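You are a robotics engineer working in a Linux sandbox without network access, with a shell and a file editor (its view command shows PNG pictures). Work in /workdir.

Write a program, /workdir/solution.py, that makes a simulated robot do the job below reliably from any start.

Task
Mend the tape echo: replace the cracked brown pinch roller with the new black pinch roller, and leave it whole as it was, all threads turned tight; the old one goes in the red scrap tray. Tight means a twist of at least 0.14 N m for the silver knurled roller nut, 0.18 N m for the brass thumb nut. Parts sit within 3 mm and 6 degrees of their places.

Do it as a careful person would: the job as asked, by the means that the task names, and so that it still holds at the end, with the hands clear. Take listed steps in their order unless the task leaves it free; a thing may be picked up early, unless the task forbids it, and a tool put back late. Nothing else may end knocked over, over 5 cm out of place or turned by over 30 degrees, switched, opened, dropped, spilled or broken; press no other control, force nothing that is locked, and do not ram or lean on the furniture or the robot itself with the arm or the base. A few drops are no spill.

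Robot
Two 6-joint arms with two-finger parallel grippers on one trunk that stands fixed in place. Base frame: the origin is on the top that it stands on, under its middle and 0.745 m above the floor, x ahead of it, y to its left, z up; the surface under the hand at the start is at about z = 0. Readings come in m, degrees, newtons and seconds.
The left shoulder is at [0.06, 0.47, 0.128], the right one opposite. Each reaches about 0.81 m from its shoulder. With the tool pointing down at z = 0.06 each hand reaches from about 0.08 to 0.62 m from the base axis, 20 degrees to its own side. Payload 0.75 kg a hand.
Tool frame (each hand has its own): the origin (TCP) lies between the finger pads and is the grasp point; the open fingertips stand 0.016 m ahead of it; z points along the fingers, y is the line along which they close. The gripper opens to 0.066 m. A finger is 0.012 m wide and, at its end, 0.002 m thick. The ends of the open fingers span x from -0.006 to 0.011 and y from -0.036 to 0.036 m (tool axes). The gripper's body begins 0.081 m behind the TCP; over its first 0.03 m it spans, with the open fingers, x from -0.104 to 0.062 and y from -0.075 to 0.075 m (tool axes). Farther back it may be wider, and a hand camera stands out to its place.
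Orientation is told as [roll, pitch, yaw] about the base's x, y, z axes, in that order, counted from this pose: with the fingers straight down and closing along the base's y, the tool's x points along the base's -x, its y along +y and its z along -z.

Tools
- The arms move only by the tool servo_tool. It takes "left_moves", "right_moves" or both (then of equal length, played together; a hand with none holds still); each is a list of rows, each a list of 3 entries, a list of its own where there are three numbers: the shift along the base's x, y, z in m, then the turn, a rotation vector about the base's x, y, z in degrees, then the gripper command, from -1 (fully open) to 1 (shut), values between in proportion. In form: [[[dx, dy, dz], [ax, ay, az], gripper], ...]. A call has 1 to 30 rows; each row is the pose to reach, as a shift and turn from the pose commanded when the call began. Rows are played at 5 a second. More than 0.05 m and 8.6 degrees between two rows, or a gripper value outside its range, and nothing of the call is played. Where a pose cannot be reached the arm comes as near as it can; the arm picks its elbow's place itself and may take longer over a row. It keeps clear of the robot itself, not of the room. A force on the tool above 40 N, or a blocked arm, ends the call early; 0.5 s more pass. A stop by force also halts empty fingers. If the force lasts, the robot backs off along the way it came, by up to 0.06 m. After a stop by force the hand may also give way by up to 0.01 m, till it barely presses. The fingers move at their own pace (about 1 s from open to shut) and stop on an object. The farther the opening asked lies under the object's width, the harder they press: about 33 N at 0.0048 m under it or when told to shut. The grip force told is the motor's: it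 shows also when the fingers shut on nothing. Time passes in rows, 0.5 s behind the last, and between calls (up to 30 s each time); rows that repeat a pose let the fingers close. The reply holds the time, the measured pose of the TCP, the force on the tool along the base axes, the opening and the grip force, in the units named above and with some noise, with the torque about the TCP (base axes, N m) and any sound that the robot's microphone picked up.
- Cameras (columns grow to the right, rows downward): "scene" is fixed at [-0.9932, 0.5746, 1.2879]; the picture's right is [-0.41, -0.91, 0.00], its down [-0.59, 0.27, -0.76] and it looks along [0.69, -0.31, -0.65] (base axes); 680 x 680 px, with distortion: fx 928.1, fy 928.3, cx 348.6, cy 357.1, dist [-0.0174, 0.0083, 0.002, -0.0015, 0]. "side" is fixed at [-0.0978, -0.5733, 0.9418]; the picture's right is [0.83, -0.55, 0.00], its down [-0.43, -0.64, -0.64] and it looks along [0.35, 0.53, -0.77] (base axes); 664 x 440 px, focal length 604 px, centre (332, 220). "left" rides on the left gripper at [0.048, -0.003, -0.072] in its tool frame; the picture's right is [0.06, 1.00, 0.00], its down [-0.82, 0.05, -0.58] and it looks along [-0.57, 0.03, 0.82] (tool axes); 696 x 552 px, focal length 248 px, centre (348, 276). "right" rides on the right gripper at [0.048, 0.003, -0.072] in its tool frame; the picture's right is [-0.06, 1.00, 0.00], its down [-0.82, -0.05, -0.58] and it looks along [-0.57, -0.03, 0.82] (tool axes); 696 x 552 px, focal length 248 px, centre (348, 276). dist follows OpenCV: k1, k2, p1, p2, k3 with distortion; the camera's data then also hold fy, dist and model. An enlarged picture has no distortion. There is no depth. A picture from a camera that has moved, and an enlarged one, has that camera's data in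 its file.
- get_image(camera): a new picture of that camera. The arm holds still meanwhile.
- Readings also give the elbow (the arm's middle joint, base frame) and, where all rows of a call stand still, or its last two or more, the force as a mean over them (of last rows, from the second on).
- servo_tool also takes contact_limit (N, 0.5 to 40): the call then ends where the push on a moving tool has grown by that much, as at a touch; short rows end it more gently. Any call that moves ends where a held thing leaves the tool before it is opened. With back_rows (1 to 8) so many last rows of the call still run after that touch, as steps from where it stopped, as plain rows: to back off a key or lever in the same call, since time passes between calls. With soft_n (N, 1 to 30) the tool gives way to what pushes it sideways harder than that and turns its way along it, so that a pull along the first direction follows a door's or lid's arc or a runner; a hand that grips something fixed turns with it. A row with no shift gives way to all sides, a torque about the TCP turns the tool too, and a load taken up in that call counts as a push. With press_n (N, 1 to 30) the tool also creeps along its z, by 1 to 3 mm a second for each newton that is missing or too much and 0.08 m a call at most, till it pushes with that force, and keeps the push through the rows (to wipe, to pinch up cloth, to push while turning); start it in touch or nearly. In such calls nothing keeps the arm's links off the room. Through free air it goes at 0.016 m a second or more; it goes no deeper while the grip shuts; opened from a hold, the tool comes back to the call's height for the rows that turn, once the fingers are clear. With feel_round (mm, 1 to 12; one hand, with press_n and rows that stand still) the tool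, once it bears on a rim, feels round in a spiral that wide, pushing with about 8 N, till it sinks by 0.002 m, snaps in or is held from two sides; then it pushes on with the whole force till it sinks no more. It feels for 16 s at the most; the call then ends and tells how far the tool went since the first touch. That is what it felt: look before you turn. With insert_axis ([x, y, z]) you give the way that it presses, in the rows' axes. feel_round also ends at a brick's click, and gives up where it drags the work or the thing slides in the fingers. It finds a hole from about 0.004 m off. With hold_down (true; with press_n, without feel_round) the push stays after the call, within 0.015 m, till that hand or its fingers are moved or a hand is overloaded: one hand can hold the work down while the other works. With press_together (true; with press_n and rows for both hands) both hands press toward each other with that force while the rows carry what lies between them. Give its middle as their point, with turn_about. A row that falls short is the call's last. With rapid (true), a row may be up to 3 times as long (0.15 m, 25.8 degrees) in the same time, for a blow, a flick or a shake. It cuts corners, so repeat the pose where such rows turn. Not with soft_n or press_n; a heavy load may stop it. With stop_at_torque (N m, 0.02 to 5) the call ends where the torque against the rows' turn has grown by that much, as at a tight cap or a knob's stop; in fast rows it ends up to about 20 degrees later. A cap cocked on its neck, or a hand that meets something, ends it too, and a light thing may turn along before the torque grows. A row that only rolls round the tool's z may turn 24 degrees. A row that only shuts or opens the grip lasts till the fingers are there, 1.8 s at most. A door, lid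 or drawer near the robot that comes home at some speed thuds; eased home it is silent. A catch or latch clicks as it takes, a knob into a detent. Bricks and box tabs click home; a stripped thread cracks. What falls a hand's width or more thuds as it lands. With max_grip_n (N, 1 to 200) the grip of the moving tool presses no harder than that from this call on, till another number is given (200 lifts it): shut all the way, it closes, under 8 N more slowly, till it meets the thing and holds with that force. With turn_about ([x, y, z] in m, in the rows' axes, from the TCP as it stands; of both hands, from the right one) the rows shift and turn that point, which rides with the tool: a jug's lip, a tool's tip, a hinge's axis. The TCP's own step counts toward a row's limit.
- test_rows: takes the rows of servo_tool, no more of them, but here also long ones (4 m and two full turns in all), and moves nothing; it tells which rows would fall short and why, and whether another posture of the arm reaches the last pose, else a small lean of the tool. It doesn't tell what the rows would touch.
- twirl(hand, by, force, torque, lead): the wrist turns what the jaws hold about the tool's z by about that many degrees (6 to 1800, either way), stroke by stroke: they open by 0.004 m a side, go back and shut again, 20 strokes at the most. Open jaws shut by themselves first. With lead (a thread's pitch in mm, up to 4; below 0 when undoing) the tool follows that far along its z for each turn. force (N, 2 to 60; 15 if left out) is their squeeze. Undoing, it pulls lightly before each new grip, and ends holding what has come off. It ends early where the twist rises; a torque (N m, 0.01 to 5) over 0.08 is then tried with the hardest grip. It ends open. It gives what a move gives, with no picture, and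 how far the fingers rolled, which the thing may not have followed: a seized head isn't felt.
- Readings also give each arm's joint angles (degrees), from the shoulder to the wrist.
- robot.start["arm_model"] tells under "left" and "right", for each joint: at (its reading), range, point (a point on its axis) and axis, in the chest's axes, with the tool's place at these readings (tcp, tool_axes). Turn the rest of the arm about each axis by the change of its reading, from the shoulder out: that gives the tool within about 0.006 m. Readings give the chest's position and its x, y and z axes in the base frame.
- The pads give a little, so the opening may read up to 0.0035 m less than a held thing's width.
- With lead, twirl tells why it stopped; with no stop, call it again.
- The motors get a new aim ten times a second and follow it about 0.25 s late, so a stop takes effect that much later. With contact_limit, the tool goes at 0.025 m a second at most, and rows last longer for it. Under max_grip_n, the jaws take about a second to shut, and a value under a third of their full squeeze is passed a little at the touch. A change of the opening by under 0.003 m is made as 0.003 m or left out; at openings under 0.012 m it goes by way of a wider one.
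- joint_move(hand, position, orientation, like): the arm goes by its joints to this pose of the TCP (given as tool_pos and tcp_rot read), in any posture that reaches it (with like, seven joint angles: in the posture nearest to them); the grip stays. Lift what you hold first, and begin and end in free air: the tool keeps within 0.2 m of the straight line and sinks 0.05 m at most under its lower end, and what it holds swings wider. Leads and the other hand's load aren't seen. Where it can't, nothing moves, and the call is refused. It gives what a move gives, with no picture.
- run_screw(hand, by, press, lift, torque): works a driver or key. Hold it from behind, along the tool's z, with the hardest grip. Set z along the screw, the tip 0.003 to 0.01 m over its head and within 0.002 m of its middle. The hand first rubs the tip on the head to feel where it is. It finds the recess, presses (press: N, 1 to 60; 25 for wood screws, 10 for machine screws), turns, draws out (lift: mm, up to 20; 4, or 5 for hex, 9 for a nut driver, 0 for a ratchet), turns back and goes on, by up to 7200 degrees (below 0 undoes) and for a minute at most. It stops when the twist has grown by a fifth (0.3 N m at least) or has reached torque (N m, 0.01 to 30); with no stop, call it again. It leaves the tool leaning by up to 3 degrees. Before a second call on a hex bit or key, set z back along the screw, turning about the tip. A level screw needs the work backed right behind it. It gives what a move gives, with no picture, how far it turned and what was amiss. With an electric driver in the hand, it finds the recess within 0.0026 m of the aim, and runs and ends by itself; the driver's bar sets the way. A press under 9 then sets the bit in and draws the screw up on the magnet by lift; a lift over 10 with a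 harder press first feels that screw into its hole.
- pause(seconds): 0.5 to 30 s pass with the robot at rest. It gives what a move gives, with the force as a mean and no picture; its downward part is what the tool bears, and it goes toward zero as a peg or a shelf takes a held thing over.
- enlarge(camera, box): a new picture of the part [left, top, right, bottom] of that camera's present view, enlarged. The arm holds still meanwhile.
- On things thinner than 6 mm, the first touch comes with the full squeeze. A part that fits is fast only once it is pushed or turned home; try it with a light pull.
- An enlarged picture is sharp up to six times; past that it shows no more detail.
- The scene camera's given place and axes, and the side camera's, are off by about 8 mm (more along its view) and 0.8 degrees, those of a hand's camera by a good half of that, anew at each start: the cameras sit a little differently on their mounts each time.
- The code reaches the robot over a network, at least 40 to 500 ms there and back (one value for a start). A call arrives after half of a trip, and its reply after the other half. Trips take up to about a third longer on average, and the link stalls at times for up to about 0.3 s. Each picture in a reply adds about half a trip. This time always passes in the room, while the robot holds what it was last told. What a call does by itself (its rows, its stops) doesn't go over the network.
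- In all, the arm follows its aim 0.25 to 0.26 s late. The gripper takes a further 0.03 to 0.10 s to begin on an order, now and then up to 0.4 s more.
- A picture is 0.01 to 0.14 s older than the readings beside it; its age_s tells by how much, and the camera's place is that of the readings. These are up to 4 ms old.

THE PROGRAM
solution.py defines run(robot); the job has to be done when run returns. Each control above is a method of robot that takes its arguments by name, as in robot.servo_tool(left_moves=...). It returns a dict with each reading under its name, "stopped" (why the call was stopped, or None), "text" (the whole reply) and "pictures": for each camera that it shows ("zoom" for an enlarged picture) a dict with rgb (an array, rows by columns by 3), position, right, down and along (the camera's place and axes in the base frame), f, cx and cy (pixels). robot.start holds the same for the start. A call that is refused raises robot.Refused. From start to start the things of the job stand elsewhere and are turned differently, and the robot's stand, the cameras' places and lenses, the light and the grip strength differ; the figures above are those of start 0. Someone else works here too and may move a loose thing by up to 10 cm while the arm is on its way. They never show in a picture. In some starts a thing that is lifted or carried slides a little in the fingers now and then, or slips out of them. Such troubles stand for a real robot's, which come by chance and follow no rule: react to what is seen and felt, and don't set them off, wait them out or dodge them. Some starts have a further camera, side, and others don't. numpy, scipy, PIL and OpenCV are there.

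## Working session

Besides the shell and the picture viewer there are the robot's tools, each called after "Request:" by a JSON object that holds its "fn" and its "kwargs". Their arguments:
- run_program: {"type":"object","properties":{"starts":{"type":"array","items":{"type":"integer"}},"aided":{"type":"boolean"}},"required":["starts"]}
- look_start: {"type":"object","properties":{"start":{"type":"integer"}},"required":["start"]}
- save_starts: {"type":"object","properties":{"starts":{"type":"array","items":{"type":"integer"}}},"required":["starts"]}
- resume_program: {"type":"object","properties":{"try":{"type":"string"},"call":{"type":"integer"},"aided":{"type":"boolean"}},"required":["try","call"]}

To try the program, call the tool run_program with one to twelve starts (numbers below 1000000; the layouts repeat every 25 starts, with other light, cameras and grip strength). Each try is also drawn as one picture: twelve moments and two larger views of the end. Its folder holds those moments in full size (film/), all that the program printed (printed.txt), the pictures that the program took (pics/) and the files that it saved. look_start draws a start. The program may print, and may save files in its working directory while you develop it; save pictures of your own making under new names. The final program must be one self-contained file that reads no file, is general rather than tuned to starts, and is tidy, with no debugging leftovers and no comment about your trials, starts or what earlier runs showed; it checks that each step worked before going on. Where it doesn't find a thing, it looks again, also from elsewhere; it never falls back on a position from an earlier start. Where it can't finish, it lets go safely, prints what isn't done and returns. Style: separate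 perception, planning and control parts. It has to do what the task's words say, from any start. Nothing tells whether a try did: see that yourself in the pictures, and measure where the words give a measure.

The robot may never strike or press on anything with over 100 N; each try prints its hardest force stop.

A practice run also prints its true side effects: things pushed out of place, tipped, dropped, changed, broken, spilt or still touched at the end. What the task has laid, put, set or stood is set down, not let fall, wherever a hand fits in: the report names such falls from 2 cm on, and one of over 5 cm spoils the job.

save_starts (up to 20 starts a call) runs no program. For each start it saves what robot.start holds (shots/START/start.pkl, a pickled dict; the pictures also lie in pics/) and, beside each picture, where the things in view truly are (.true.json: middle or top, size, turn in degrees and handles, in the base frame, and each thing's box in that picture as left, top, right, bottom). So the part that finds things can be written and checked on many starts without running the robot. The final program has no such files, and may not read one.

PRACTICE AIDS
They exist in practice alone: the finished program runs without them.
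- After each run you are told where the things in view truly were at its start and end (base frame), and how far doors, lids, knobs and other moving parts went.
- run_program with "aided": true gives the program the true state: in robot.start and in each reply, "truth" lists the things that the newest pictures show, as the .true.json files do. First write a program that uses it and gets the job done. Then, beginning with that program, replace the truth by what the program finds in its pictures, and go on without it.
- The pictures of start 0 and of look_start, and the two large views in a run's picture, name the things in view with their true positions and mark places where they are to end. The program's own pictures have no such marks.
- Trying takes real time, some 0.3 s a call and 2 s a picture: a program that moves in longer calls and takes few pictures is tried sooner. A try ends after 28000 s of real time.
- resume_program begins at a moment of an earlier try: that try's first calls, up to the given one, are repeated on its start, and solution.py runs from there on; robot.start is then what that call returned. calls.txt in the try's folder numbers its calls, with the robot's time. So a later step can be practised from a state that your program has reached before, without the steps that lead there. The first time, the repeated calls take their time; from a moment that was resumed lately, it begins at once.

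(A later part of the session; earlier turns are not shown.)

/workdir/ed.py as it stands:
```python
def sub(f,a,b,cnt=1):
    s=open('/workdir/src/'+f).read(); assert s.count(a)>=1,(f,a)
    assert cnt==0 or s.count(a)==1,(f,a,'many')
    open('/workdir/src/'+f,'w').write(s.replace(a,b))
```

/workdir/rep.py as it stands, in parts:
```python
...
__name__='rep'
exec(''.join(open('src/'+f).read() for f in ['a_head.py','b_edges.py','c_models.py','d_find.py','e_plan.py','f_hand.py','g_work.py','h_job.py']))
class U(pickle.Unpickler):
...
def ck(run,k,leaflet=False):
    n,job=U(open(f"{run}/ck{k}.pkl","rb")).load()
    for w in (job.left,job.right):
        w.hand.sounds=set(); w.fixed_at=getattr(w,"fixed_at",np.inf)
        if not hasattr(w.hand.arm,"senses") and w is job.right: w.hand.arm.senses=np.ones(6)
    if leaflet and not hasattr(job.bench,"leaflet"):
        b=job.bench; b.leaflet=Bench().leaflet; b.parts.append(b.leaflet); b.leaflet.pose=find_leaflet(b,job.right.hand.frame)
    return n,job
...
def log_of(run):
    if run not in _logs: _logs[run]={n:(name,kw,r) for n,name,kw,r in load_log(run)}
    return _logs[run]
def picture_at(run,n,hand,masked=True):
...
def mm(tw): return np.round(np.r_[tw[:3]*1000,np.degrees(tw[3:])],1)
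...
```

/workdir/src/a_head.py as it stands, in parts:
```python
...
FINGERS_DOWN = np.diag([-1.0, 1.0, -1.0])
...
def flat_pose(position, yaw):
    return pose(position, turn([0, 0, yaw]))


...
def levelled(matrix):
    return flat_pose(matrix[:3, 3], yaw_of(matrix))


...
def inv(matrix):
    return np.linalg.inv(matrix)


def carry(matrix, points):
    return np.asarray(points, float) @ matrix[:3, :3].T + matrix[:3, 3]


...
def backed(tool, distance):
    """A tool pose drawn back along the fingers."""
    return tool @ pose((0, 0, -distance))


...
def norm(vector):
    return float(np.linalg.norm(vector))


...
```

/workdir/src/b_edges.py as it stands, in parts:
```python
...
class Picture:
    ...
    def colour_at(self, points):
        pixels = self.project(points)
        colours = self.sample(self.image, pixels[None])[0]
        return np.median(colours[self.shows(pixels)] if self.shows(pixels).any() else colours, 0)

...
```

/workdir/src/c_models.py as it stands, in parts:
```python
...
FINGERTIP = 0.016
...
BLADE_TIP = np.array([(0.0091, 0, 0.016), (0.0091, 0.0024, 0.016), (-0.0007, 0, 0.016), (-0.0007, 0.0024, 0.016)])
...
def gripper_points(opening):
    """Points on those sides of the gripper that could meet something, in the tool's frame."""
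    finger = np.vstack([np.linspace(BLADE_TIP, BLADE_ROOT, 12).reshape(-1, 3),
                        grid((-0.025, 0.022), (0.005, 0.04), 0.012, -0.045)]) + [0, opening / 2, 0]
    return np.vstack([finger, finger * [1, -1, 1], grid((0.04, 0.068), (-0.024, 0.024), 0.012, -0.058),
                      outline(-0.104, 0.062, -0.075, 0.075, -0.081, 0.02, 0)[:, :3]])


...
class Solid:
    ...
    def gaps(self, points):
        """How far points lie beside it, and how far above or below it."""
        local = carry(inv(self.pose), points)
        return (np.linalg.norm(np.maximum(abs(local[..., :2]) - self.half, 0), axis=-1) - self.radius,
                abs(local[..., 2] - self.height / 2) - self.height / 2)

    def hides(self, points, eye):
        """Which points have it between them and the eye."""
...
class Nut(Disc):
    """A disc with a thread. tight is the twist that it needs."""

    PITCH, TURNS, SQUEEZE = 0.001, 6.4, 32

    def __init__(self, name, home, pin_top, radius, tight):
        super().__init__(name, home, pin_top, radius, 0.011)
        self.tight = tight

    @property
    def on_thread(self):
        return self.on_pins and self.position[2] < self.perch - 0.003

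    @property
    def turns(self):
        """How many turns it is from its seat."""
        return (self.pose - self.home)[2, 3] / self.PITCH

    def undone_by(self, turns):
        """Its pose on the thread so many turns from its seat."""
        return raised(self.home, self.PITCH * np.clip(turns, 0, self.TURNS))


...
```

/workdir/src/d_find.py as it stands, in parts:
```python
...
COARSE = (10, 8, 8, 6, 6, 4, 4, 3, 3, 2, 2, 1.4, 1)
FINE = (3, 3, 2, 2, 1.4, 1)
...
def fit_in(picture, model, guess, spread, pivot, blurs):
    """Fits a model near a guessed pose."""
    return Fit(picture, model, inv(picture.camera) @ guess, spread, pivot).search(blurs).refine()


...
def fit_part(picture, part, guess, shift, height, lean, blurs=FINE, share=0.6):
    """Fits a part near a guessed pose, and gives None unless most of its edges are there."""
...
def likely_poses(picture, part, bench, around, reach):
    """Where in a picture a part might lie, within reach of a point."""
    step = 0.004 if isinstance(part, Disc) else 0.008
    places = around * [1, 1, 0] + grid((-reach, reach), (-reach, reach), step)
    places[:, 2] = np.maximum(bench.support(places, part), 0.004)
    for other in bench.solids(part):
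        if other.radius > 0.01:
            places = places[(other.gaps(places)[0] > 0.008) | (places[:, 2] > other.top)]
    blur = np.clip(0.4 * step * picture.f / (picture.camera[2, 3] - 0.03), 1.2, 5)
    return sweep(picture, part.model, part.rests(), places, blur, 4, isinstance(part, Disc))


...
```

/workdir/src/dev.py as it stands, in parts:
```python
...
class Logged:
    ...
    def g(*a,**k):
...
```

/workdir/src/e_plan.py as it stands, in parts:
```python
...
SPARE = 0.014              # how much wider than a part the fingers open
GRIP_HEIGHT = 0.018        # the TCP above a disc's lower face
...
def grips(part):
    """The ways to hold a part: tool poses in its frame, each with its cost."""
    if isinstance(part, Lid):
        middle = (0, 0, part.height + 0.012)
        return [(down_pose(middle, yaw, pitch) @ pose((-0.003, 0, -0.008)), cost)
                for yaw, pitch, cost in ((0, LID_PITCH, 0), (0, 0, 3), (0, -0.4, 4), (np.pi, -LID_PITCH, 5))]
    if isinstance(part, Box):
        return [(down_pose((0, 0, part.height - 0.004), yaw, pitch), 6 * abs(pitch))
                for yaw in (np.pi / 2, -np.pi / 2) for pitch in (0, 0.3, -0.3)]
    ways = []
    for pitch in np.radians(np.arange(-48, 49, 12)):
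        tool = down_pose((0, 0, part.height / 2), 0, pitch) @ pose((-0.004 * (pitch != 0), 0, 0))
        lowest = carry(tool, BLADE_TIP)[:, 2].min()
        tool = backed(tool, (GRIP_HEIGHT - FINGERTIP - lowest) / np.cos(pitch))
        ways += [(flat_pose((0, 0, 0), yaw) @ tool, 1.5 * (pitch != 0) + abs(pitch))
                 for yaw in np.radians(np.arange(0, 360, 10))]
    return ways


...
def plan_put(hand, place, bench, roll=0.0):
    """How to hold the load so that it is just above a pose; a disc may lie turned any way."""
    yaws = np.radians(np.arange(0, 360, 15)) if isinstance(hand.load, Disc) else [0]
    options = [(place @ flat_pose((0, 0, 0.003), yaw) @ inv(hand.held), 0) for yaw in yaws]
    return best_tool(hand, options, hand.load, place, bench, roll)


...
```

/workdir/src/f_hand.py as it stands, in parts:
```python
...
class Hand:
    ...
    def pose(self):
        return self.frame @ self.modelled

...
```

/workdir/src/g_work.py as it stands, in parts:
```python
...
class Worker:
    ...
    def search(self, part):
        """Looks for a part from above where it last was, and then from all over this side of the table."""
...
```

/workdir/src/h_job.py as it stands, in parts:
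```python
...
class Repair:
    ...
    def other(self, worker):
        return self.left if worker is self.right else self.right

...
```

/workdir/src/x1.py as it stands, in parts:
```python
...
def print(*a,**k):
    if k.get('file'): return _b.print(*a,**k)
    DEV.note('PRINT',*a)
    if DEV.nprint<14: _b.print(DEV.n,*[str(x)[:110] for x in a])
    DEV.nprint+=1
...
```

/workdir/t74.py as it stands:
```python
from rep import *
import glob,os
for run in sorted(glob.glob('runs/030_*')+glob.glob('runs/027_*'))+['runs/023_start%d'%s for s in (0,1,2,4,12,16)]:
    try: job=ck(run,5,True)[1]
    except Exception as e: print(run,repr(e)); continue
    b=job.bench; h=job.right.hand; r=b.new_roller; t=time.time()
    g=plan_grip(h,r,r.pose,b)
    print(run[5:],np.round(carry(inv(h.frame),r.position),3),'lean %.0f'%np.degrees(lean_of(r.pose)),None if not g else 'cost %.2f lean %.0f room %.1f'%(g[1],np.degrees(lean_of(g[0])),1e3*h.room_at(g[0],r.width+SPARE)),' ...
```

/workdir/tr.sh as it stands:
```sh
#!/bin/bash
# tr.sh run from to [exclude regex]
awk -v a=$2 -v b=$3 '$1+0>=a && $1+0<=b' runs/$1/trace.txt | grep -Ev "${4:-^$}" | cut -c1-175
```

```bash
cd /workdir && python3 - <<'E'
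from ed import sub
sub('d_find.py','''        if other.radius > 0.01:
            places = places[(other.gaps(places)[0] > 0.008) | (places[:, 2] > other.top)]
''','''        if other.radius > 0.01:
            beside = (other.gaps(places)[0] > 0.008) | (places[:, 2] > other.top)
            places = places[beside & ~other.hides(places + [0, 0, part.height], picture.camera[:3, 3])]
''')
E
cat > t75.py <<'E'
from rep import *
import glob,re
for run in sorted(glob.glob('runs/030_*')+glob.glob('runs/027_*')):
    job=ck(run,1)[1]; b=job.bench; h=job.right.hand; L=log_of(run); r=b.new_roller
    T=open(run+'/trace.txt').read()
    m=re.search(r'^(\d+) \S+ +_note new roller',T,re.M); n=int(m[1])
    true=ck(run,2)[1].bench.new_roller.pose
    z=picture_at(run,n,h); col=z.colour_at(carry(true,r.face[:48,:3]*[.72,.72,1]))
    k=n
    while 'zoom' in L[k][2]['pictures']: k-=1
    p=picture_at(run,k,h); G=likely_poses(p,r,b,h.position,0.3)
    print(run[5:],n,np.round(col),'p85',np.round(np.percentile(p.image[p.clear>0],85,axis=0)),[int(1e3*norm(g[:3,3]-true[:3,3])) for g in G])
E
python3 t75.py
```

```text
027_start10 43 [68. 43. 42.] p85 [240. 178. 146.] [8, 402, 57, 300]
027_start11 23 [73. 41. 37.] p85 [240. 180. 135.] [9, 368, 17, 94]
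027_start13 23 [69. 48. 46.] p85 [213. 157. 119.] [12, 278, 16, 561]
027_start15 23 [45. 33. 30.] p85 [196. 152. 109.] [7, 467, 139, 292]
027_start17 29 [64. 46. 40.] p85 [229. 157. 117.] [6, 343, 400, 288]
027_start19 23 [37. 31. 26.] p85 [204. 143. 103.] [5, 37, 462, 292]
027_start25 23 [52. 43. 44.] p85 [184. 132. 116.] [6, 186, 265, 179]
027_start5 23 [66. 41. 38.] p85 [229. 166. 122.] [10, 209, 269, 94]
027_start7 29 [44. 35. 33.] p85 [190. 127.  99.] [4, 367, 272, 298]
027_start8 24 [27. 21. 19.] p85 [156. 122.  91.] [5, 470, 331, 124]
030_start26 24 [56. 31. 28.] p85 [189. 142. 106.] [8, 577, 221, 321]
030_start27 30 [52. 45. 44.] p85 [207. 147. 127.] [4, 449, 333, 231]
030_start28 36 [27. 20. 18.] p85 [199. 126.  93.] [5, 439, 143, 457]
030_start29 24 [142.  80.  30.] p85 [248. 184. 135.] [292, 363, 162, 453]
030_start30 24 [52. 31. 28.] p85 [196. 139. 102.] [7, 213, 215, 268]
030_start31 30 [44. 27. 26.] p85 [207. 146. 117.] [9, 384, 450, 363]
030_start34 24 [58. 37. 34.] p85 [206. 146. 110.] [5, 171, 195, 310]
030_start35 36 [59. 33. 29.] p85 [232. 156. 121.] [4, 387, 58, 256]
030_start37 24 [35. 21. 19.] p85 [212. 136. 102.] [4, 239, 277, 64]
030_start39 24 [40. 29. 29.] p85 [185. 142. 111.] [5, 347, 39, 535]
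030_start41 30 [44. 32. 27.] p85 [183. 119.  83.] [11, 394, 285, 376]
030_start43 24 [46. 30. 26.] p85 [192. 140. 100.] [4, 150, 20, 487]
```

```bash
cd /workdir && python3 - <<'E'
from ed import sub
# --- shallow roller grips
sub('e_plan.py','''        lowest = carry(tool, BLADE_TIP)[:, 2].min()
        tool = backed(tool, (GRIP_HEIGHT - FINGERTIP - lowest) / np.cos(pitch))
        ways += [(flat_pose((0, 0, 0), yaw) @ tool, 1.5 * (pitch != 0) + abs(pitch))
                 for yaw in np.radians(np.arange(0, 360, 10))]
''','''        for higher in np.arange(0, part.height - 0.0095, 0.004):
            lowest = carry(tool, BLADE_TIP)[:, 2].min()
            tool = backed(tool, (GRIP_HEIGHT - FINGERTIP + higher - lowest) / np.cos(pitch))
            ways += [(flat_pose((0, 0, 0), yaw) @ tool, 1.5 * (pitch != 0) + abs(pitch) + 200 * higher)
                     for yaw in np.radians(np.arange(0, 360, 10))]
''')
# --- room for fingertips that stand out
sub('e_plan.py','''    yaws = np.radians(np.arange(0, 360, 15)) if isinstance(hand.load, Disc) else [0]
    options = [(place @ flat_pose((0, 0, 0.003), yaw) @ inv(hand.held), 0) for yaw in yaws]
''','''    yaws = np.radians(np.arange(0, 360, 15)) if isinstance(hand.load, Disc) else [0]
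    lowest = carry(inv(hand.held), gripper_points(hand.load.width + SPARE))[:, 2].min()
    options = [(place @ flat_pose((0, 0, max(0.003, 0.002 - lowest)), yaw) @ inv(hand.held), 0) for yaw in yaws]
''')
sub('c_models.py','''    PITCH, TURNS, SQUEEZE = 0.001, 6.4, 32
''','''    BORE, PITCH, TURNS, SQUEEZE = 0.0035, 0.001, 6.4, 32
''')
E
python3 t74.py | grep -E "start(43|39|28|31|4|13|19|8) "; ./tr.sh 030_start28 880 975 'nudge' | head -120
```

```text
027_start13 [ 0.228 -0.44   0.014] lean 0 cost 0.01 lean 0 room 11.6 0.1s
027_start19 [ 0.223 -0.329  0.009] lean 32 cost 2.40 lean 10 room 22.8 0.1s
027_start8 [ 0.194 -0.349  0.011] lean 25 cost 2.58 lean 11 room 12.7 0.4s
030_start28 [ 0.196 -0.452  0.013] lean 33 cost 2.40 lean 9 room 7.0 0.3s
030_start31 [ 0.213 -0.447  0.01 ] lean 36 cost 2.65 lean 21 room 7.5 0.3s
030_start39 [ 0.213 -0.413  0.009] lean 0 cost 0.02 lean 0 room 8.1 0.1s
030_start43 [ 0.2   -0.414  0.008] lean 0 cost 0.86 lean 0 room 8.6 0.2s
023_start4 [ 0.196 -0.46   0.008] lean 34 cost 2.88 lean 24 room 7.6 0.4s
882 1739s   settle 5 [-0.2 0.6 0.6 0.8 0.7 -0.0]
883 1739s   fit_in left brass thumb nut [0.0 -0.0 0.0 0.1 -1.5 0.0] m34 s0.55 d0.2
883 1739s   fit_in left brass thumb nut [-2.6 -0.0 7.7 1.7 -6.4 0.0] m40 s0.71 d0.5
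883 1739s   see_load held (1.5 -0.0 17.9 y-0 l0.0)
883 1739s   fit_in deck [-0.2 -0.1 -0.7 0.1 -0.0 -0.0] m173 s0.71 d0.2
888 1749s   settle 5 [-0.2 0.1 0.6 0.7 0.5 0.3]
889 1749s   fit_in left brass thumb nut [0.0 -0.0 -0.0 -0.1 -1.4 -0.0] m37 s0.59 d0.2
889 1749s   fit_in left brass thumb nut [-2.3 -0.0 7.0 -0.1 -5.4 -0.0] m34 s0.61 d0.5
889 1749s   see_load held (1.5 -0.0 17.9 y-0 l0.0)
889 1749s   fit_in deck [0.2 0.3 0.1 -0.0 0.0 0.0] m177 s0.73 d0.3
894 1758s   settle 5 [0.1 0.8 -0.8 0.8 1.0 -0.1]
895 1758s   fit_in left brass thumb nut [-0.0 0.0 0.0 0.1 -1.3 0.0] m40 s0.63 d0.2
895 1758s   fit_in left brass thumb nut [-2.4 -0.1 7.0 -0.2 -6.2 0.0] m31 s0.56 d0.5
895 1758s   see_load held (1.6 -0.0 17.9 y-0 l0.0)
895 1758s   fit_in deck [-0.3 -0.5 -0.7 0.0 -0.2 -0.0] m182 s0.74 d0.3
900 1768s   settle 5 [0.1 0.2 -0.1 1.1 0.1 0.0]
901 1768s   fit_in left brass thumb nut [-0.0 -0.1 0.0 -0.3 -1.4 -0.0] m33 s0.52 d0.2
901 1768s   fit_in left brass thumb nut [-2.3 -0.0 7.0 -0.4 -5.0 -0.0] m33 s0.58 d0.5
901 1768s   see_load held (1.6 -0.1 17.9 y-0 l0.0)
901 1768s   fit_in deck [0.1 0.5 1.0 -0.1 0.2 -0.1] m173 s0.71 d0.2
901 1768s   line_up 26 load (-1.2 74.8 139.2 y-135 l1.0)
903 1772s   advance 2 of 6.7 left 6.4 r (-2.1 74.3 156.8 y-135 l1.3) F[2, 1, 4] Mz-0.04 w25.7 g33
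903 1772s   lower_to 132.5: load (-1.1 75.0 138.8 y-135 l1.3)
905 1776s   travel 2 (-2.1 74.3 165.9 y-135 l0.0) miss 1.1
906 1776s   fit_in left brass thumb nut [-0.1 -0.1 -0.0 -0.9 -0.9 -0.0] m36 s0.57 d0.2
906 1776s   fit_in left brass thumb nut [-2.3 -0.0 6.9 -0.0 -6.2 -0.0] m35 s0.64 d0.6
906 1776s   see_load held (1.6 -0.2 17.9 y-0 l0.0)
906 1776s   fit_in deck [1.6 -0.8 -3.9 0.4 0.5 0.1] m185 s0.73 d0.3
911 1785s   settle 5 [-0.8 -0.6 -1.5 -0.3 -0.1 0.3]
912 1785s   fit_in left brass thumb nut [0.0 0.2 0.0 1.0 -0.8 0.0] m36 s0.58 d0.2
912 1785s   fit_in left brass thumb nut [-2.1 0.1 6.6 -0.2 -6.1 0.0] m30 s0.54 d0.5
912 1785s   see_load held (1.6 0.1 17.9 y-0 l0.0)
912 1785s   fit_in deck [0.3 0.3 4.7 -0.2 0.8 -0.2] m166 s0.69 d0.2
917 1795s   settle 5 [0.4 -0.1 2.1 0.2 -0.5 -0.2]
918 1795s   fit_in left brass thumb nut [-0.0 -0.2 0.0 -0.8 -0.9 -0.0] m36 s0.57 d0.2
918 1795s   fit_in left brass thumb nut [-2.0 -0.1 6.5 -0.3 -6.8 -0.0] m32 s0.58 d0.5
918 1795s   see_load held (1.6 -0.1 17.9 y-0 l0.0)
918 1795s   fit_in deck [0.3 -0.1 -0.1 -0.1 0.3 0.1] m171 s0.71 d0.2
923 1805s   settle 5 [-0.4 0.1 2.5 0.3 0.2 -0.0]
924 1805s   fit_in left brass thumb nut [0.1 0.2 0.0 0.8 -1.9 0.0] m36 s0.58 d0.2
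924 1805s   fit_in left brass thumb nut [-2.2 0.0 6.9 -0.3 -6.5 -0.0] m33 s0.62 d0.7
924 1805s   see_load held (1.5 0.0 17.9 y-0 l0.0)
924 1805s   fit_in deck [0.3 0.6 0.1 0.1 0.1 0.0] m168 s0.69 d0.2
925 1807s   settle 1 [-0.2 -0.1 0.4 -0.2 0.5 -0.1]
926 1807s   fit_in left brass thumb nut [-0.0 -0.1 0.0 0.5 -1.8 -0.0] m34 s0.54 d0.2
926 1807s   fit_in left brass thumb nut [-2.3 -0.1 6.9 -0.2 -5.5 -0.0] m30 s0.53 d0.6
926 1807s   see_load held (1.6 -0.0 17.9 y-0 l0.0)
926 1807s   fit_in deck [0.2 -0.6 -1.2 0.2 0.0 0.0] m175 s0.71 d0.2
926 1807s   line_up 23 load (-1.1 76.1 140.8 y-135 l0.6)
929 1814s   advance 3 of 8.3 left 5.6 r (-2.2 74.8 155.9 y-135 l0.9) F[-1, -2, -1] Mz-0.02 w25.7 g32
929 1814s   lower_to 132.5: load (-0.9 76.2 138.1 y-135 l0.9)
931 1817s   travel 2 (-3.4 74.3 165.9 y-135 l0.0) miss 0.9
932 1817s   fit_in left brass thumb nut [0.0 -0.1 0.0 -0.1 -2.4 0.0] m31 s0.49 d0.2
932 1817s   fit_in left brass thumb nut [-1.8 -0.1 5.9 0.2 -8.0 -0.0] m32 s0.58 d0.7
932 1817s   fit_in left brass thumb nut [-0.9 -0.2 4.1 2.2 -17.8 -0.0] m38 s0.79 d0.8
932 1817s   see_load held (-0.9 0.2 13.2 y-0 l17.9)
932 1817s   fit_in deck [0.7 -0.3 -2.4 -0.2 0.3 0.1] m180 s0.71 d0.3
937 1827s   settle 5 [-1.0 -2.0 -3.8 -0.6 0.4 0.1]
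938 1827s   fit_in left brass thumb nut [-0.6 0.0 -0.0 0.2 0.2 -0.0] m38 s0.79 d0.2
938 1827s   fit_in left brass thumb nut [-0.6 -0.0 -0.5 0.2 -1.1 0.0] m39 s0.81 d0.6
938 1827s   see_load held (-0.3 0.2 13.4 y-0 l17.8)
938 1827s   fit_in deck [-3.0 3.2 -4.7 0.4 -1.2 0.2] m90 s0.69 d0.5
943 1837s   settle 5 [-4.7 -1.0 -7.9 -1.2 0.7 0.3]
944 1837s   fit_in left brass thumb nut [0.0 -0.0 -0.0 0.0 0.2 -0.0] m38 s0.79 d0.2
944 1837s   fit_in left brass thumb nut [0.1 -0.0 -0.5 -0.1 -1.0 0.0] m38 s0.79 d0.6
944 1837s   see_load held (-0.2 0.2 13.4 y-0 l17.6)
944 1837s   fit_in deck [-0.5 0.2 -0.2 -0.1 -0.4 -0.1] m91 s0.72 d0.5
949 1847s   settle 5 [-4.8 -0.7 -7.9 -1.0 0.6 0.2]
950 1847s   fit_in left brass thumb nut [-0.0 -0.0 -0.0 0.0 0.2 0.0] m37 s0.77 d0.2
950 1847s   fit_in left brass thumb nut [0.0 -0.0 -0.3 -0.1 -0.7 -0.0] m36 s0.75 d0.6
950 1847s   see_load held (-0.2 0.2 13.5 y-0 l17.4)
950 1847s   fit_in deck [-0.4 -0.2 0.5 -0.0 -0.2 0.0] m90 s0.71 d0.4
955 1856s   settle 5 [-5.1 -1.0 -7.5 -1.2 0.7 0.3]
956 1856s   fit_in left brass thumb nut [-0.0 -0.0 -0.0 -0.0 0.2 0.0] m36 s0.75 d0.2
956 1856s   fit_in left brass thumb nut [0.0 -0.0 -0.2 0.0 -0.3 0.0] m35 s0.73 d0.7
956 1856s   see_load held (-0.1 0.2 13.5 y-0 l17.1)
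956 1856s   fit_in deck [-0.2 -0.1 0.3 0.0 -0.2 0.0] m87 s0.69 d0.5
956 1856s   line_up 27 load (2.9 76.6 147.2 y-136 l1.5)
956 1856s  PRINT Setback: the left brass thumb nut has tipped in the fingers
958 1861s  travel 1 (-0.3 74.7 195.8 y-136 l18.1) miss 1.7
959 1861s  fit_in left brass thumb nut [-0.0 0.1 -0.0 -0.0 -0.0 -0.0] m38 s0.79 d0.2
959 1861s  fit_in left brass thumb nut [0.0 0.0 -0.3 -0.0 -0.7 0.0] m38 s0.79 d0.6
959 1861s  see_load held (-0.1 0.2 13.5 y-0 l17.2)
959 1861s  fit_in deck [1.8 -0.6 0.6 -0.2 0.3 0.1] m110 s0.75 d0.6
959 1861s  PRINT Setback: there is no room to lay the left brass thumb nut aside
961 1866s  travel 1 (-3.9 77.1 231.3 y-136 l17.7) miss 2.0
962 1866s  fit_in left brass thumb nut [-0.0 -0.0 -0.0 -0.1 0.0 -0.0] m38 s0.79 d0.2
962 1866s  fit_in left brass thumb nut [0.0 0.0 -0.3 -0.3 -0.8 -0.0] m38 s0.79 d0.6
962 1866s  see_load held (-0.1 0.2 13.5 y-0 l17.1)
962 1866s  fit_in deck [-0.9 -0.1 2.9 0.0 -0.6 -0.1] m143 s0.79 d0.6
962 1866s  PRINT Setback: there is no room to lay the left brass thumb nut aside
964 1871s  travel 1 (-3.5 77.6 260.1 y-136 l16.1) miss 2.7
965 1871s  fit_in left brass thumb nut [0.0 -0.1 -0.0 0.2 0.2 -0.0] m41 s0.85 d0.2
965 1871s  see_load held (-0.1 0.2 13.5 y-0 l17.0)
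965 1871s  fit_in deck [3.4 0.4 -1.7 -0.0 1.0 0.2] m150 s0.79 d0.8
965 1871s  PRINT Setback: there is no room to lay the left brass thumb nut aside
967 1876s  travel 1 (-6.0 73.3 298.2 y-137 l16.0) miss 0.3
968 1876s  fit_in left brass thumb nut [0.0 0.0 -0.0 0.0 0.5 0.0] m38 s0.79 d0.2
968 1876s  fit_in left brass thumb nut [0.1 0.1 -0.6 -0.3 -1.0 -0.0] m37 s0.77 d0.6
968 1876s  see_load held (-0.0 0.2 13.5 y-0 l16.5)
968 1876s  fit_in deck [6.7 0.8 -2.2 -0.3 1.7 -0.1] m183 s0.90 d1.1
968 1876s  PRINT Setback: there is no room to lay the left brass thumb nut aside
968 1876s  PRINT NOT DONE fit the left brass thumb nut
968 1876s  PRINT Setback: there is no room to lay the left brass thumb nut aside
969 1879s  PRINT Setback: there is no room to lay the left brass thumb nut aside
970 1882s  PRINT Setback: there is no room to lay the left brass thumb nut aside
971 1884s  PRINT Setback: there is no room to lay the left brass thumb nut aside
972 1886s  PRINT Setback: there is no room to lay the left brass thumb nut aside
974 1896s  travel 2 (63.1 -241.6 333.0 y20 l10.9) miss 0.5
```

```bash
cd /workdir && cat > t76.py <<'E'
from rep import *
import glob,re
for run in sorted(glob.glob('runs/030_*')):
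    T=open(run+'/trace.txt').read().split('\n'); L=log_of(run)
    job=ck(run,3)[1]; b=job.bench; out={}; step=0; name=None
    for l in T:
        m=re.match(r'(\d+) \S+ +===== (\d+)',l)
        if m: step=int(m[2])
        m=re.match(r'(\d+) \S+ +fit_in (.*nut) \[',l)
        if m: name=(int(m[1]),m[2])
        m=re.match(r'(\d+) \S+ +see_load held \((\S+) (\S+) (\S+) y\S+ l(\S+)\)',l)
        if m and name and name[0]==int(m[1]) and step>=12 and float(m[5])<1:
            n=int(m[1]); nut=[p for p in b.parts if p.name==name[1]][0]
            h=job.right.hand if L[n][1]['camera']=='right' else job.left.hand
            p=picture_at(run,n,h); held=pose(np.array([float(m[i]) for i in (2,3,4)])/1e3,FINGERS_DOWN)
            f=fit_in(p,nut.model,h.pose@held,[.002,.002,1e-4,.03,.03,1e-4],(0,0,nut.height),FINE)
            out.setdefault((step,h.side[0]),[]).append(int(100*f.share))
    for k,v in out.items(): print(run[9:],k,' '.join(map(str,v)))
E
python3 t76.py
```

```text
start26 (12, 'r') 92 84 73 75 76 81
start26 (15, 'r') 90 89 90 92
start26 (16, 'r') 90 75 79 93 90 93 89 87 89 92 93 92 89 90 87 86 86 89 92
start27 (12, 'r') 80 87 76 84 86
start27 (15, 'r') 78 87 89 88 88
start27 (16, 'r') 84 79 89 92 84 82 96 93 95
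start28 (12, 'r') 84 87 87 84 84 82
start28 (15, 'r') 83 85 90 92 92
start28 (16, 'r') 78 93 87 95 98 96 95 85 95 96 85 90 58 62 55 53 55 58 62 63 63 60 57 56 49 52 55 55 53 57 51 58 54 53 58 55
start29 (12, 'r') 78 85 90 90
start29 (15, 'r') 67 93 93 96 93 93 95 95
start29 (16, 'r') 87 82 96 93 93 93 87 95 88 91 83 91 90 95 90 96 90 91 83 90
start30 (12, 'r') 85 72 74 78
start30 (15, 'r') 85 78 82 88
start30 (16, 'r') 81 89 86 96 86 100
start31 (12, 'r') 85 86 90 90 83 81 83
start31 (15, 'r') 82 82 85 95 98
start31 (16, 'r') 82 85 82 85 85
start34 (12, 'r') 98 75 74 74
start34 (15, 'r') 92 79 98 100 98
start34 (16, 'r') 82 90 96 92 90
start35 (12, 'r') 84 81 87 87
start35 (15, 'r') 89
start37 (12, 'r') 86 91 85 78 81
start37 (15, 'r') 100 89 98 96
start37 (16, 'r') 88 81 89 93 90 90 89 93 93 90 90 89 95
start39 (12, 'r') 100 69 71 84 80 67 82
start39 (15, 'r') 89 93 96 98 98 98 100
start39 (16, 'r') 76 81 83 86 89 89 90 92 93 87
start41 (12, 'r') 93 79 89 83 81 83
start41 (15, 'r') 92 93 92 92
start41 (16, 'r') 92 84 83 86
```

```bash
cd /workdir && cat > t77.py <<'E'
from rep import *
import glob,re
for run in sorted(glob.glob('runs/030_*')):
    T=open(run+'/trace.txt').read().split('\n'); L=log_of(run)
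    job=ck(run,3)[1]; b=job.bench; step=0; name=None; cnt=0
    for l in T:
        m=re.match(r'(\d+) \S+ +===== (\d+)',l)
        if m: step=int(m[2])
        m=re.match(r'(\d+) \S+ +fit_in (.*(nut|spacer|roller)) \[',l)
        if m: name=(int(m[1]),m[2])
        m=re.match(r'(\d+) \S+ +see_load held \((\S+) (\S+) (\S+) y\S+ l(\S+)\)',l)
        if m and name and name[0]==int(m[1]) and float(m[5])<0.05:
            n=int(m[1]); nut=[p for p in b.parts if p.name==name[1]][0]
            h=job.right.hand if L[n][1]['camera']=='right' else job.left.hand
            p=picture_at(run,n,h); held=pose(np.array([float(m[i]) for i in (2,3,4)])/1e3,FINGERS_DOWN); g=h.pose@held
            f=fit_part(p,nut,g,0.002,0.0001,0.03,share=0.1); cnt+=1
            if f and f.share>=0.85: continue
            s=f.share if f else 0
            a=fit_part(p,nut,g,0.002,0.003,0.05); c=fit_part(p,nut,g,0.006,0.005,0.25,COARSE[2:])
            if any(x and x.share>s+0.1 for x in (a,c)):
                print(run[9:],n,name[1][:12],'%.2f'%s,*[('%.2f'%x.share,mm(x.state)[[0,2,4]]) if x else None for x in (a,c)])
    print(run,cnt)
E
python3 t77.py
```

```text
runs/030_start26 48
start27 694 left brass t 0.83 ('0.92', array([ 0.8, -1.3, -1.5])) ('0.94', array([ 1.1, -1.1,  1.5]))
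runs/030_start27 40
start28 799 left brass t 0.59 ('0.65', array([-1.9,  6. , -8.1])) ('0.76', array([ -0.5,   3.3, -17.7]))
start28 805 left brass t 0.63 ('0.66', array([-2.5,  6.9, -6.4])) ('0.77', array([ -0.9,   3.8, -15.5]))
start28 811 left brass t 0.56 ('0.65', array([-2.2,  6.5, -6.9])) ('0.77', array([ -0.6,   3.5, -16.9]))
start28 817 left brass t 0.53 ('0.65', array([-1.8,  6.2, -7.9])) ('0.79', array([ -0.5,   3.6, -16.7]))
start28 823 left brass t 0.56 ('0.71', array([-2.2,  6.4, -6.9])) ('0.77', array([ -1.2,   4.5, -13.3]))
start28 827 left brass t 0.59 None ('0.79', array([ -0.9,   3.9, -15.6]))
start28 833 left brass t 0.63 ('0.66', array([-2.5,  6.8, -6.3])) ('0.76', array([ -1.1,   4.1, -15. ]))
start28 839 left brass t 0.63 ('0.71', array([-2.4,  6.6, -6.6])) ('0.78', array([ -1.3,   4.4, -13.8]))
start28 845 left brass t 0.63 ('0.66', array([-2.7,  7.2, -5.2])) ('0.76', array([ -1.2,   4.5, -13.8]))
start28 851 left brass t 0.60 ('0.68', array([-2.4,  6.9, -6. ])) ('0.79', array([ -0.9,   4. , -14.5]))
start28 857 left brass t 0.57 ('0.69', array([-1.8,  6.1, -7.9])) ('0.80', array([ -0.6,   3.5, -18.2]))
start28 863 left brass t 0.56 ('0.67', array([-1.9,  6.2, -7.7])) ('0.76', array([ -0.6,   3.6, -17.9]))
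start28 868 left brass t 0.49 ('0.67', array([-1.9,  6.3, -8.1])) ('0.79', array([ -0.7,   3.8, -17.7]))
start28 875 left brass t 0.52 ('0.67', array([-1.9,  6.3, -7.2])) ('0.81', array([ -0.6,   3.8, -16.9]))
start28 877 left brass t 0.56 ('0.69', array([-2. ,  6.5, -7.5])) ('0.77', array([ -0.9,   4.2, -17.6]))
start28 883 left brass t 0.56 None ('0.76', array([ -0.9,   4.1, -17.4]))
start28 889 left brass t 0.54 None ('0.78', array([ -0.8,   3.9, -17.7]))
start28 895 left brass t 0.57 None ('0.78', array([ -0.8,   4.1, -17.6]))
start28 901 left brass t 0.52 None ('0.78', array([ -0.8,   4.1, -17.4]))
start28 906 left brass t 0.59 ('0.70', array([-2. ,  6.4, -7.7])) ('0.82', array([ -0.8,   4.1, -17.3]))
start28 912 left brass t 0.55 None ('0.78', array([ -0.8,   4. , -17.6]))
start28 918 left brass t 0.54 None ('0.80', array([ -0.7,   3.9, -18. ]))
start28 924 left brass t 0.59 ('0.72', array([-1.8,  5.9, -9.3])) ('0.78', array([ -0.9,   4. , -17.8]))
start28 926 left brass t 0.56 None ('0.80', array([ -0.8,   4. , -17.7]))
runs/030_start28 62
start29 513 spacer 0.63 ('0.79', array([ 0.7, -1.8, -0.5])) ('0.63', array([-16.9,   5.1,  -4.8]))
start29 760 right brass  0.68 ('0.79', array([-0.7,  1.5,  1.8])) None
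start29 865 left brass t 0.82 ('0.94', array([ 1.1, -1.9,  1.5])) ('0.94', array([ 1.2, -1.9,  1.6]))
start29 906 left brass t 0.84 ('0.90', array([-0.2,  0.5, -2.8])) ('0.95', array([ 0. ,  0.3, -1.7]))
runs/030_start29 51
start30 684 right brass  0.78 ('0.89', array([-0.2, -0.9, -1.1])) ('0.83', array([ 0.1, -0.9,  1.5]))
runs/030_start30 41
start31 436 spacer 0.70 ('0.80', array([ 1.2, -3.2,  0.7])) ('0.67', array([-14.7,   0.7, -19. ]))
runs/030_start31 34
start34 617 right brass  0.80 ('0.91', array([ 0.8, -1.3, -2.2])) ('0.91', array([ 1.1, -0.9,  1.6]))
runs/030_start34 33
runs/030_start35 22
start37 749 left brass t 0.81 ('0.92', array([-0.3, -0.3, -1. ])) ('0.78', array([-0. ,  0.1,  1.9]))
runs/030_start37 41
runs/030_start39 43
start41 158 right brass  0.77 ('0.85', array([-0.6,  1.4,  1.7])) ('0.88', array([-0.7,  1.5,  1.7]))
runs/030_start41 32
runs/030_start43 13
```

```bash
cd /workdir && cat > t78.py <<'E'
from rep import *
import glob,re
for run in sorted(glob.glob('runs/030_*'))[:12:2]+['runs/030_start37']:
    T=open(run+'/trace.txt').read().split('\n'); L=log_of(run)
    job=ck(run,3)[1]; b=job.bench; seq=None; out=[]
    for i,l in enumerate(T):
        m=re.match(r'(\d+) \S+ +>(unscrew|screw_down) (.*)',l)
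        if m: seq=[m[2],m[3],[]]; out.append(seq)
        m=re.match(r'(\d+) \S+ +roll .* ([rl]) \((\S+) (\S+) (\S+) y.* w(\S+) g(\d+)',l)
        if m and seq and int(m[7])<3 and L[int(m[1])+1][0]=='get_image': seq[2].append((int(m[1])+1,m[2]))
    for kind,name,pics in out:
        nut=[p for p in b.parts if p.name==name][0]; P=[];S=[];Z=[]
        for n,s in pics:
            h=job.right.hand if s=='r' else job.left.hand
            p=picture_at(run,n,h); g=levelled(h.pose@pose((0,0,0.018),FINGERS_DOWN))
            f=fit_part(p,nut,g,0.003,0.003,0.02,share=0.3)
            if f: P.append(carry(inv(h.frame),carry(f.place,(0,0,nut.height)))*1e3); S.append(int(100*f.share))
            else: S.append(0)
        P=np.array(P)
        if len(P): print(run[9:],kind[:5],name[:6],S,'sd',P[:,:2].std(0).round(2),'z',(P[:,2]-P[0,2]).round(1))
E
python3 t78.py
```

```text
start26 unscr left b [87, 87, 84, 91, 87, 90, 82, 93] sd [0.13 0.17] z [0.  1.2 2.2 2.9 3.9 4.8 5.2 5.3]
start26 unscr right  [89, 90, 87, 92, 88, 94, 96] sd [0.09 0.11] z [0.  1.3 2.2 3.1 4.  4.7 5.4]
start26 unscr silver [78, 89, 83, 87, 83, 92, 79] sd [0.22 0.23] z [0.  0.7 1.7 2.8 3.6 4.8 5.2]
start26 screw silver [89, 92, 91, 89, 86, 84] sd [0.33 0.19] z [ 0.  -1.  -1.5 -2.1 -3.1 -4.6]
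start26 screw right  [92, 95, 95, 91, 92, 86] sd [0.11 0.16] z [ 0.  -1.  -1.9 -2.7 -3.7 -4.3]
start26 screw left b [91, 96, 89, 91, 97, 86] sd [0.15 0.15] z [ 0.  -0.9 -2.  -2.6 -3.4 -4.5]
start28 unscr left b [95, 96, 100, 93, 96, 95, 97] sd [0.14 0.15] z [0.  1.1 2.  2.8 3.8 4.7 5.4]
start28 unscr right  [90, 93, 88, 86, 92, 93, 90] sd [0.2  0.15] z [0.  0.9 1.8 2.8 3.6 4.9 5.3]
start28 unscr silver [90, 90, 91, 87, 83, 87, 87] sd [0.1  0.24] z [0.  0.9 1.4 2.8 3.7 4.6 5.4]
start28 screw silver [85, 75, 91, 86, 84, 89] sd [0.27 0.16] z [ 0.  -0.9 -1.7 -2.4 -3.7 -4.4]
start28 screw right  [93, 95, 90, 92, 93, 92] sd [0.21 0.1 ] z [ 0.  -0.5 -1.6 -2.5 -3.  -4.2]
start30 unscr left b [90, 90, 92, 90, 86, 82, 94] sd [0.17 0.4 ] z [0.  0.6 1.7 3.  3.5 4.3 5.5]
start30 unscr right  [83, 82, 86, 82, 91, 92, 92] sd [0.1  0.07] z [0.  1.3 1.7 2.6 3.5 4.4 5.2]
start30 unscr silver [81, 89, 87, 89, 79, 86, 83] sd [0.3  0.22] z [0.  0.8 1.6 2.6 3.  4.3 4.9]
start30 screw silver [90, 80, 83, 81, 84, 81] sd [0.22 0.09] z [ 0.  -1.1 -2.1 -2.8 -3.7 -4.5]
start30 screw right  [93, 87, 81, 91, 89, 87] sd [0.15 0.13] z [ 0.  -0.8 -1.7 -2.6 -2.8 -4.1]
start30 screw left b [90, 93, 92, 80, 93, 89, 79] sd [0.17 0.2 ] z [ 0.  -1.1 -1.9 -2.5 -3.4 -3.6 -4.4]
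start30 screw left b [90] sd [0. 0.] z [0.]
start34 unscr left b [90, 89, 87, 91, 90, 90, 95, 95] sd [0.12 0.21] z [0.  0.9 1.7 2.8 3.6 4.5 5.2 5.5]
start34 unscr right  [89, 90, 86, 92, 92, 93, 93] sd [0.14 0.15] z [0.  1.  2.  3.3 3.9 5.1 5.2]
start34 unscr silver [80, 83, 84, 87, 86, 80, 72] sd [0.31 0.55] z [0.  0.9 1.8 2.5 4.1 5.9 7.5]
start34 screw silver [91, 82, 84, 82, 83, 82] sd [0.16 0.16] z [ 0.  -1.3 -2.1 -3.1 -3.7 -4.5]
start34 screw right  [97, 90, 90, 89, 96, 93] sd [0.09 0.18] z [ 0.  -0.5 -1.2 -2.3 -2.9 -4.4]
start34 screw left b [94, 91, 90, 88, 93, 91] sd [0.2  0.14] z [ 0.  -1.  -1.7 -2.6 -3.5 -4.2]
start37 unscr left b [85, 93, 89, 92, 93, 87, 96] sd [0.18 0.11] z [0.  0.6 1.4 2.6 3.4 4.3 5. ]
start37 unscr right  [87, 93, 86, 89, 92, 89, 91] sd [0.06 0.21] z [0.  1.4 1.7 2.6 3.6 4.6 5.4]
start37 unscr silver [85, 85, 89, 85, 80, 86, 84] sd [0.17 0.2 ] z [0.  1.  1.7 2.1 3.2 4.3 5.8]
start37 screw silver [83, 80, 86, 84, 86, 88] sd [0.09 0.18] z [ 0.  -1.2 -2.  -2.6 -3.7 -4.6]
start37 screw right  [91, 92, 90, 78, 85, 88] sd [0.17 0.16] z [ 0.  -1.2 -1.7 -2.1 -2.9 -4.3]
start37 screw right  [90] sd [0. 0.] z [0.]
start37 screw left b [90, 92, 92, 88, 93, 93] sd [0.2  0.25] z [ 0.  -0.8 -1.7 -2.3 -2.8 -3.6]
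start41 unscr left b [92, 92, 96, 92, 98, 90, 90, 95] sd [0.24 0.19] z [0.  1.4 2.  3.5 3.8 4.5 5.3 5.5]
start41 unscr right  [84, 97, 85, 89, 87, 92, 91] sd [0.2  0.09] z [0.  1.2 1.8 3.1 4.1 4.6 5.4]
start41 unscr silver [86, 91, 92, 89, 96, 95, 92] sd [0.1  0.25] z [0.  0.5 1.6 2.4 3.2 4.4 5.2]
start41 screw silver [80, 80, 83, 84, 86, 85] sd [0.19 0.19] z [ 0.  -0.9 -1.8 -2.5 -3.4 -4.2]
start41 screw right  [82, 90, 87, 87, 100, 87] sd [0.13 0.14] z [ 0.  -0.3 -1.2 -2.  -3.1 -4.2]
start41 screw left b [93, 88, 89, 84, 90, 91] sd [0.26 0.28] z [ 0.  -1.3 -2.4 -3.3 -4.2 -4.8]
start37 unscr left b [85, 93, 89, 92, 93, 87, 96] sd [0.18 0.11] z [0.  0.6 1.4 2.6 3.4 4.3 5. ]
start37 unscr right  [87, 93, 86, 89, 92, 89, 91] sd [0.06 0.21] z [0.  1.4 1.7 2.6 3.6 4.6 5.4]
start37 unscr silver [85, 85, 89, 85, 80, 86, 84] sd [0.17 0.2 ] z [0.  1.  1.7 2.1 3.2 4.3 5.8]
start37 screw silver [83, 80, 86, 84, 86, 88] sd [0.09 0.18] z [ 0.  -1.2 -2.  -2.6 -3.7 -4.6]
start37 screw right  [91, 92, 90, 78, 85, 88] sd [0.17 0.16] z [ 0.  -1.2 -1.7 -2.1 -2.9 -4.3]
start37 screw right  [90] sd [0. 0.] z [0.]
start37 screw left b [90, 92, 92, 88, 93, 93] sd [0.2  0.25] z [ 0.  -0.8 -1.7 -2.3 -2.8 -3.6]
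```

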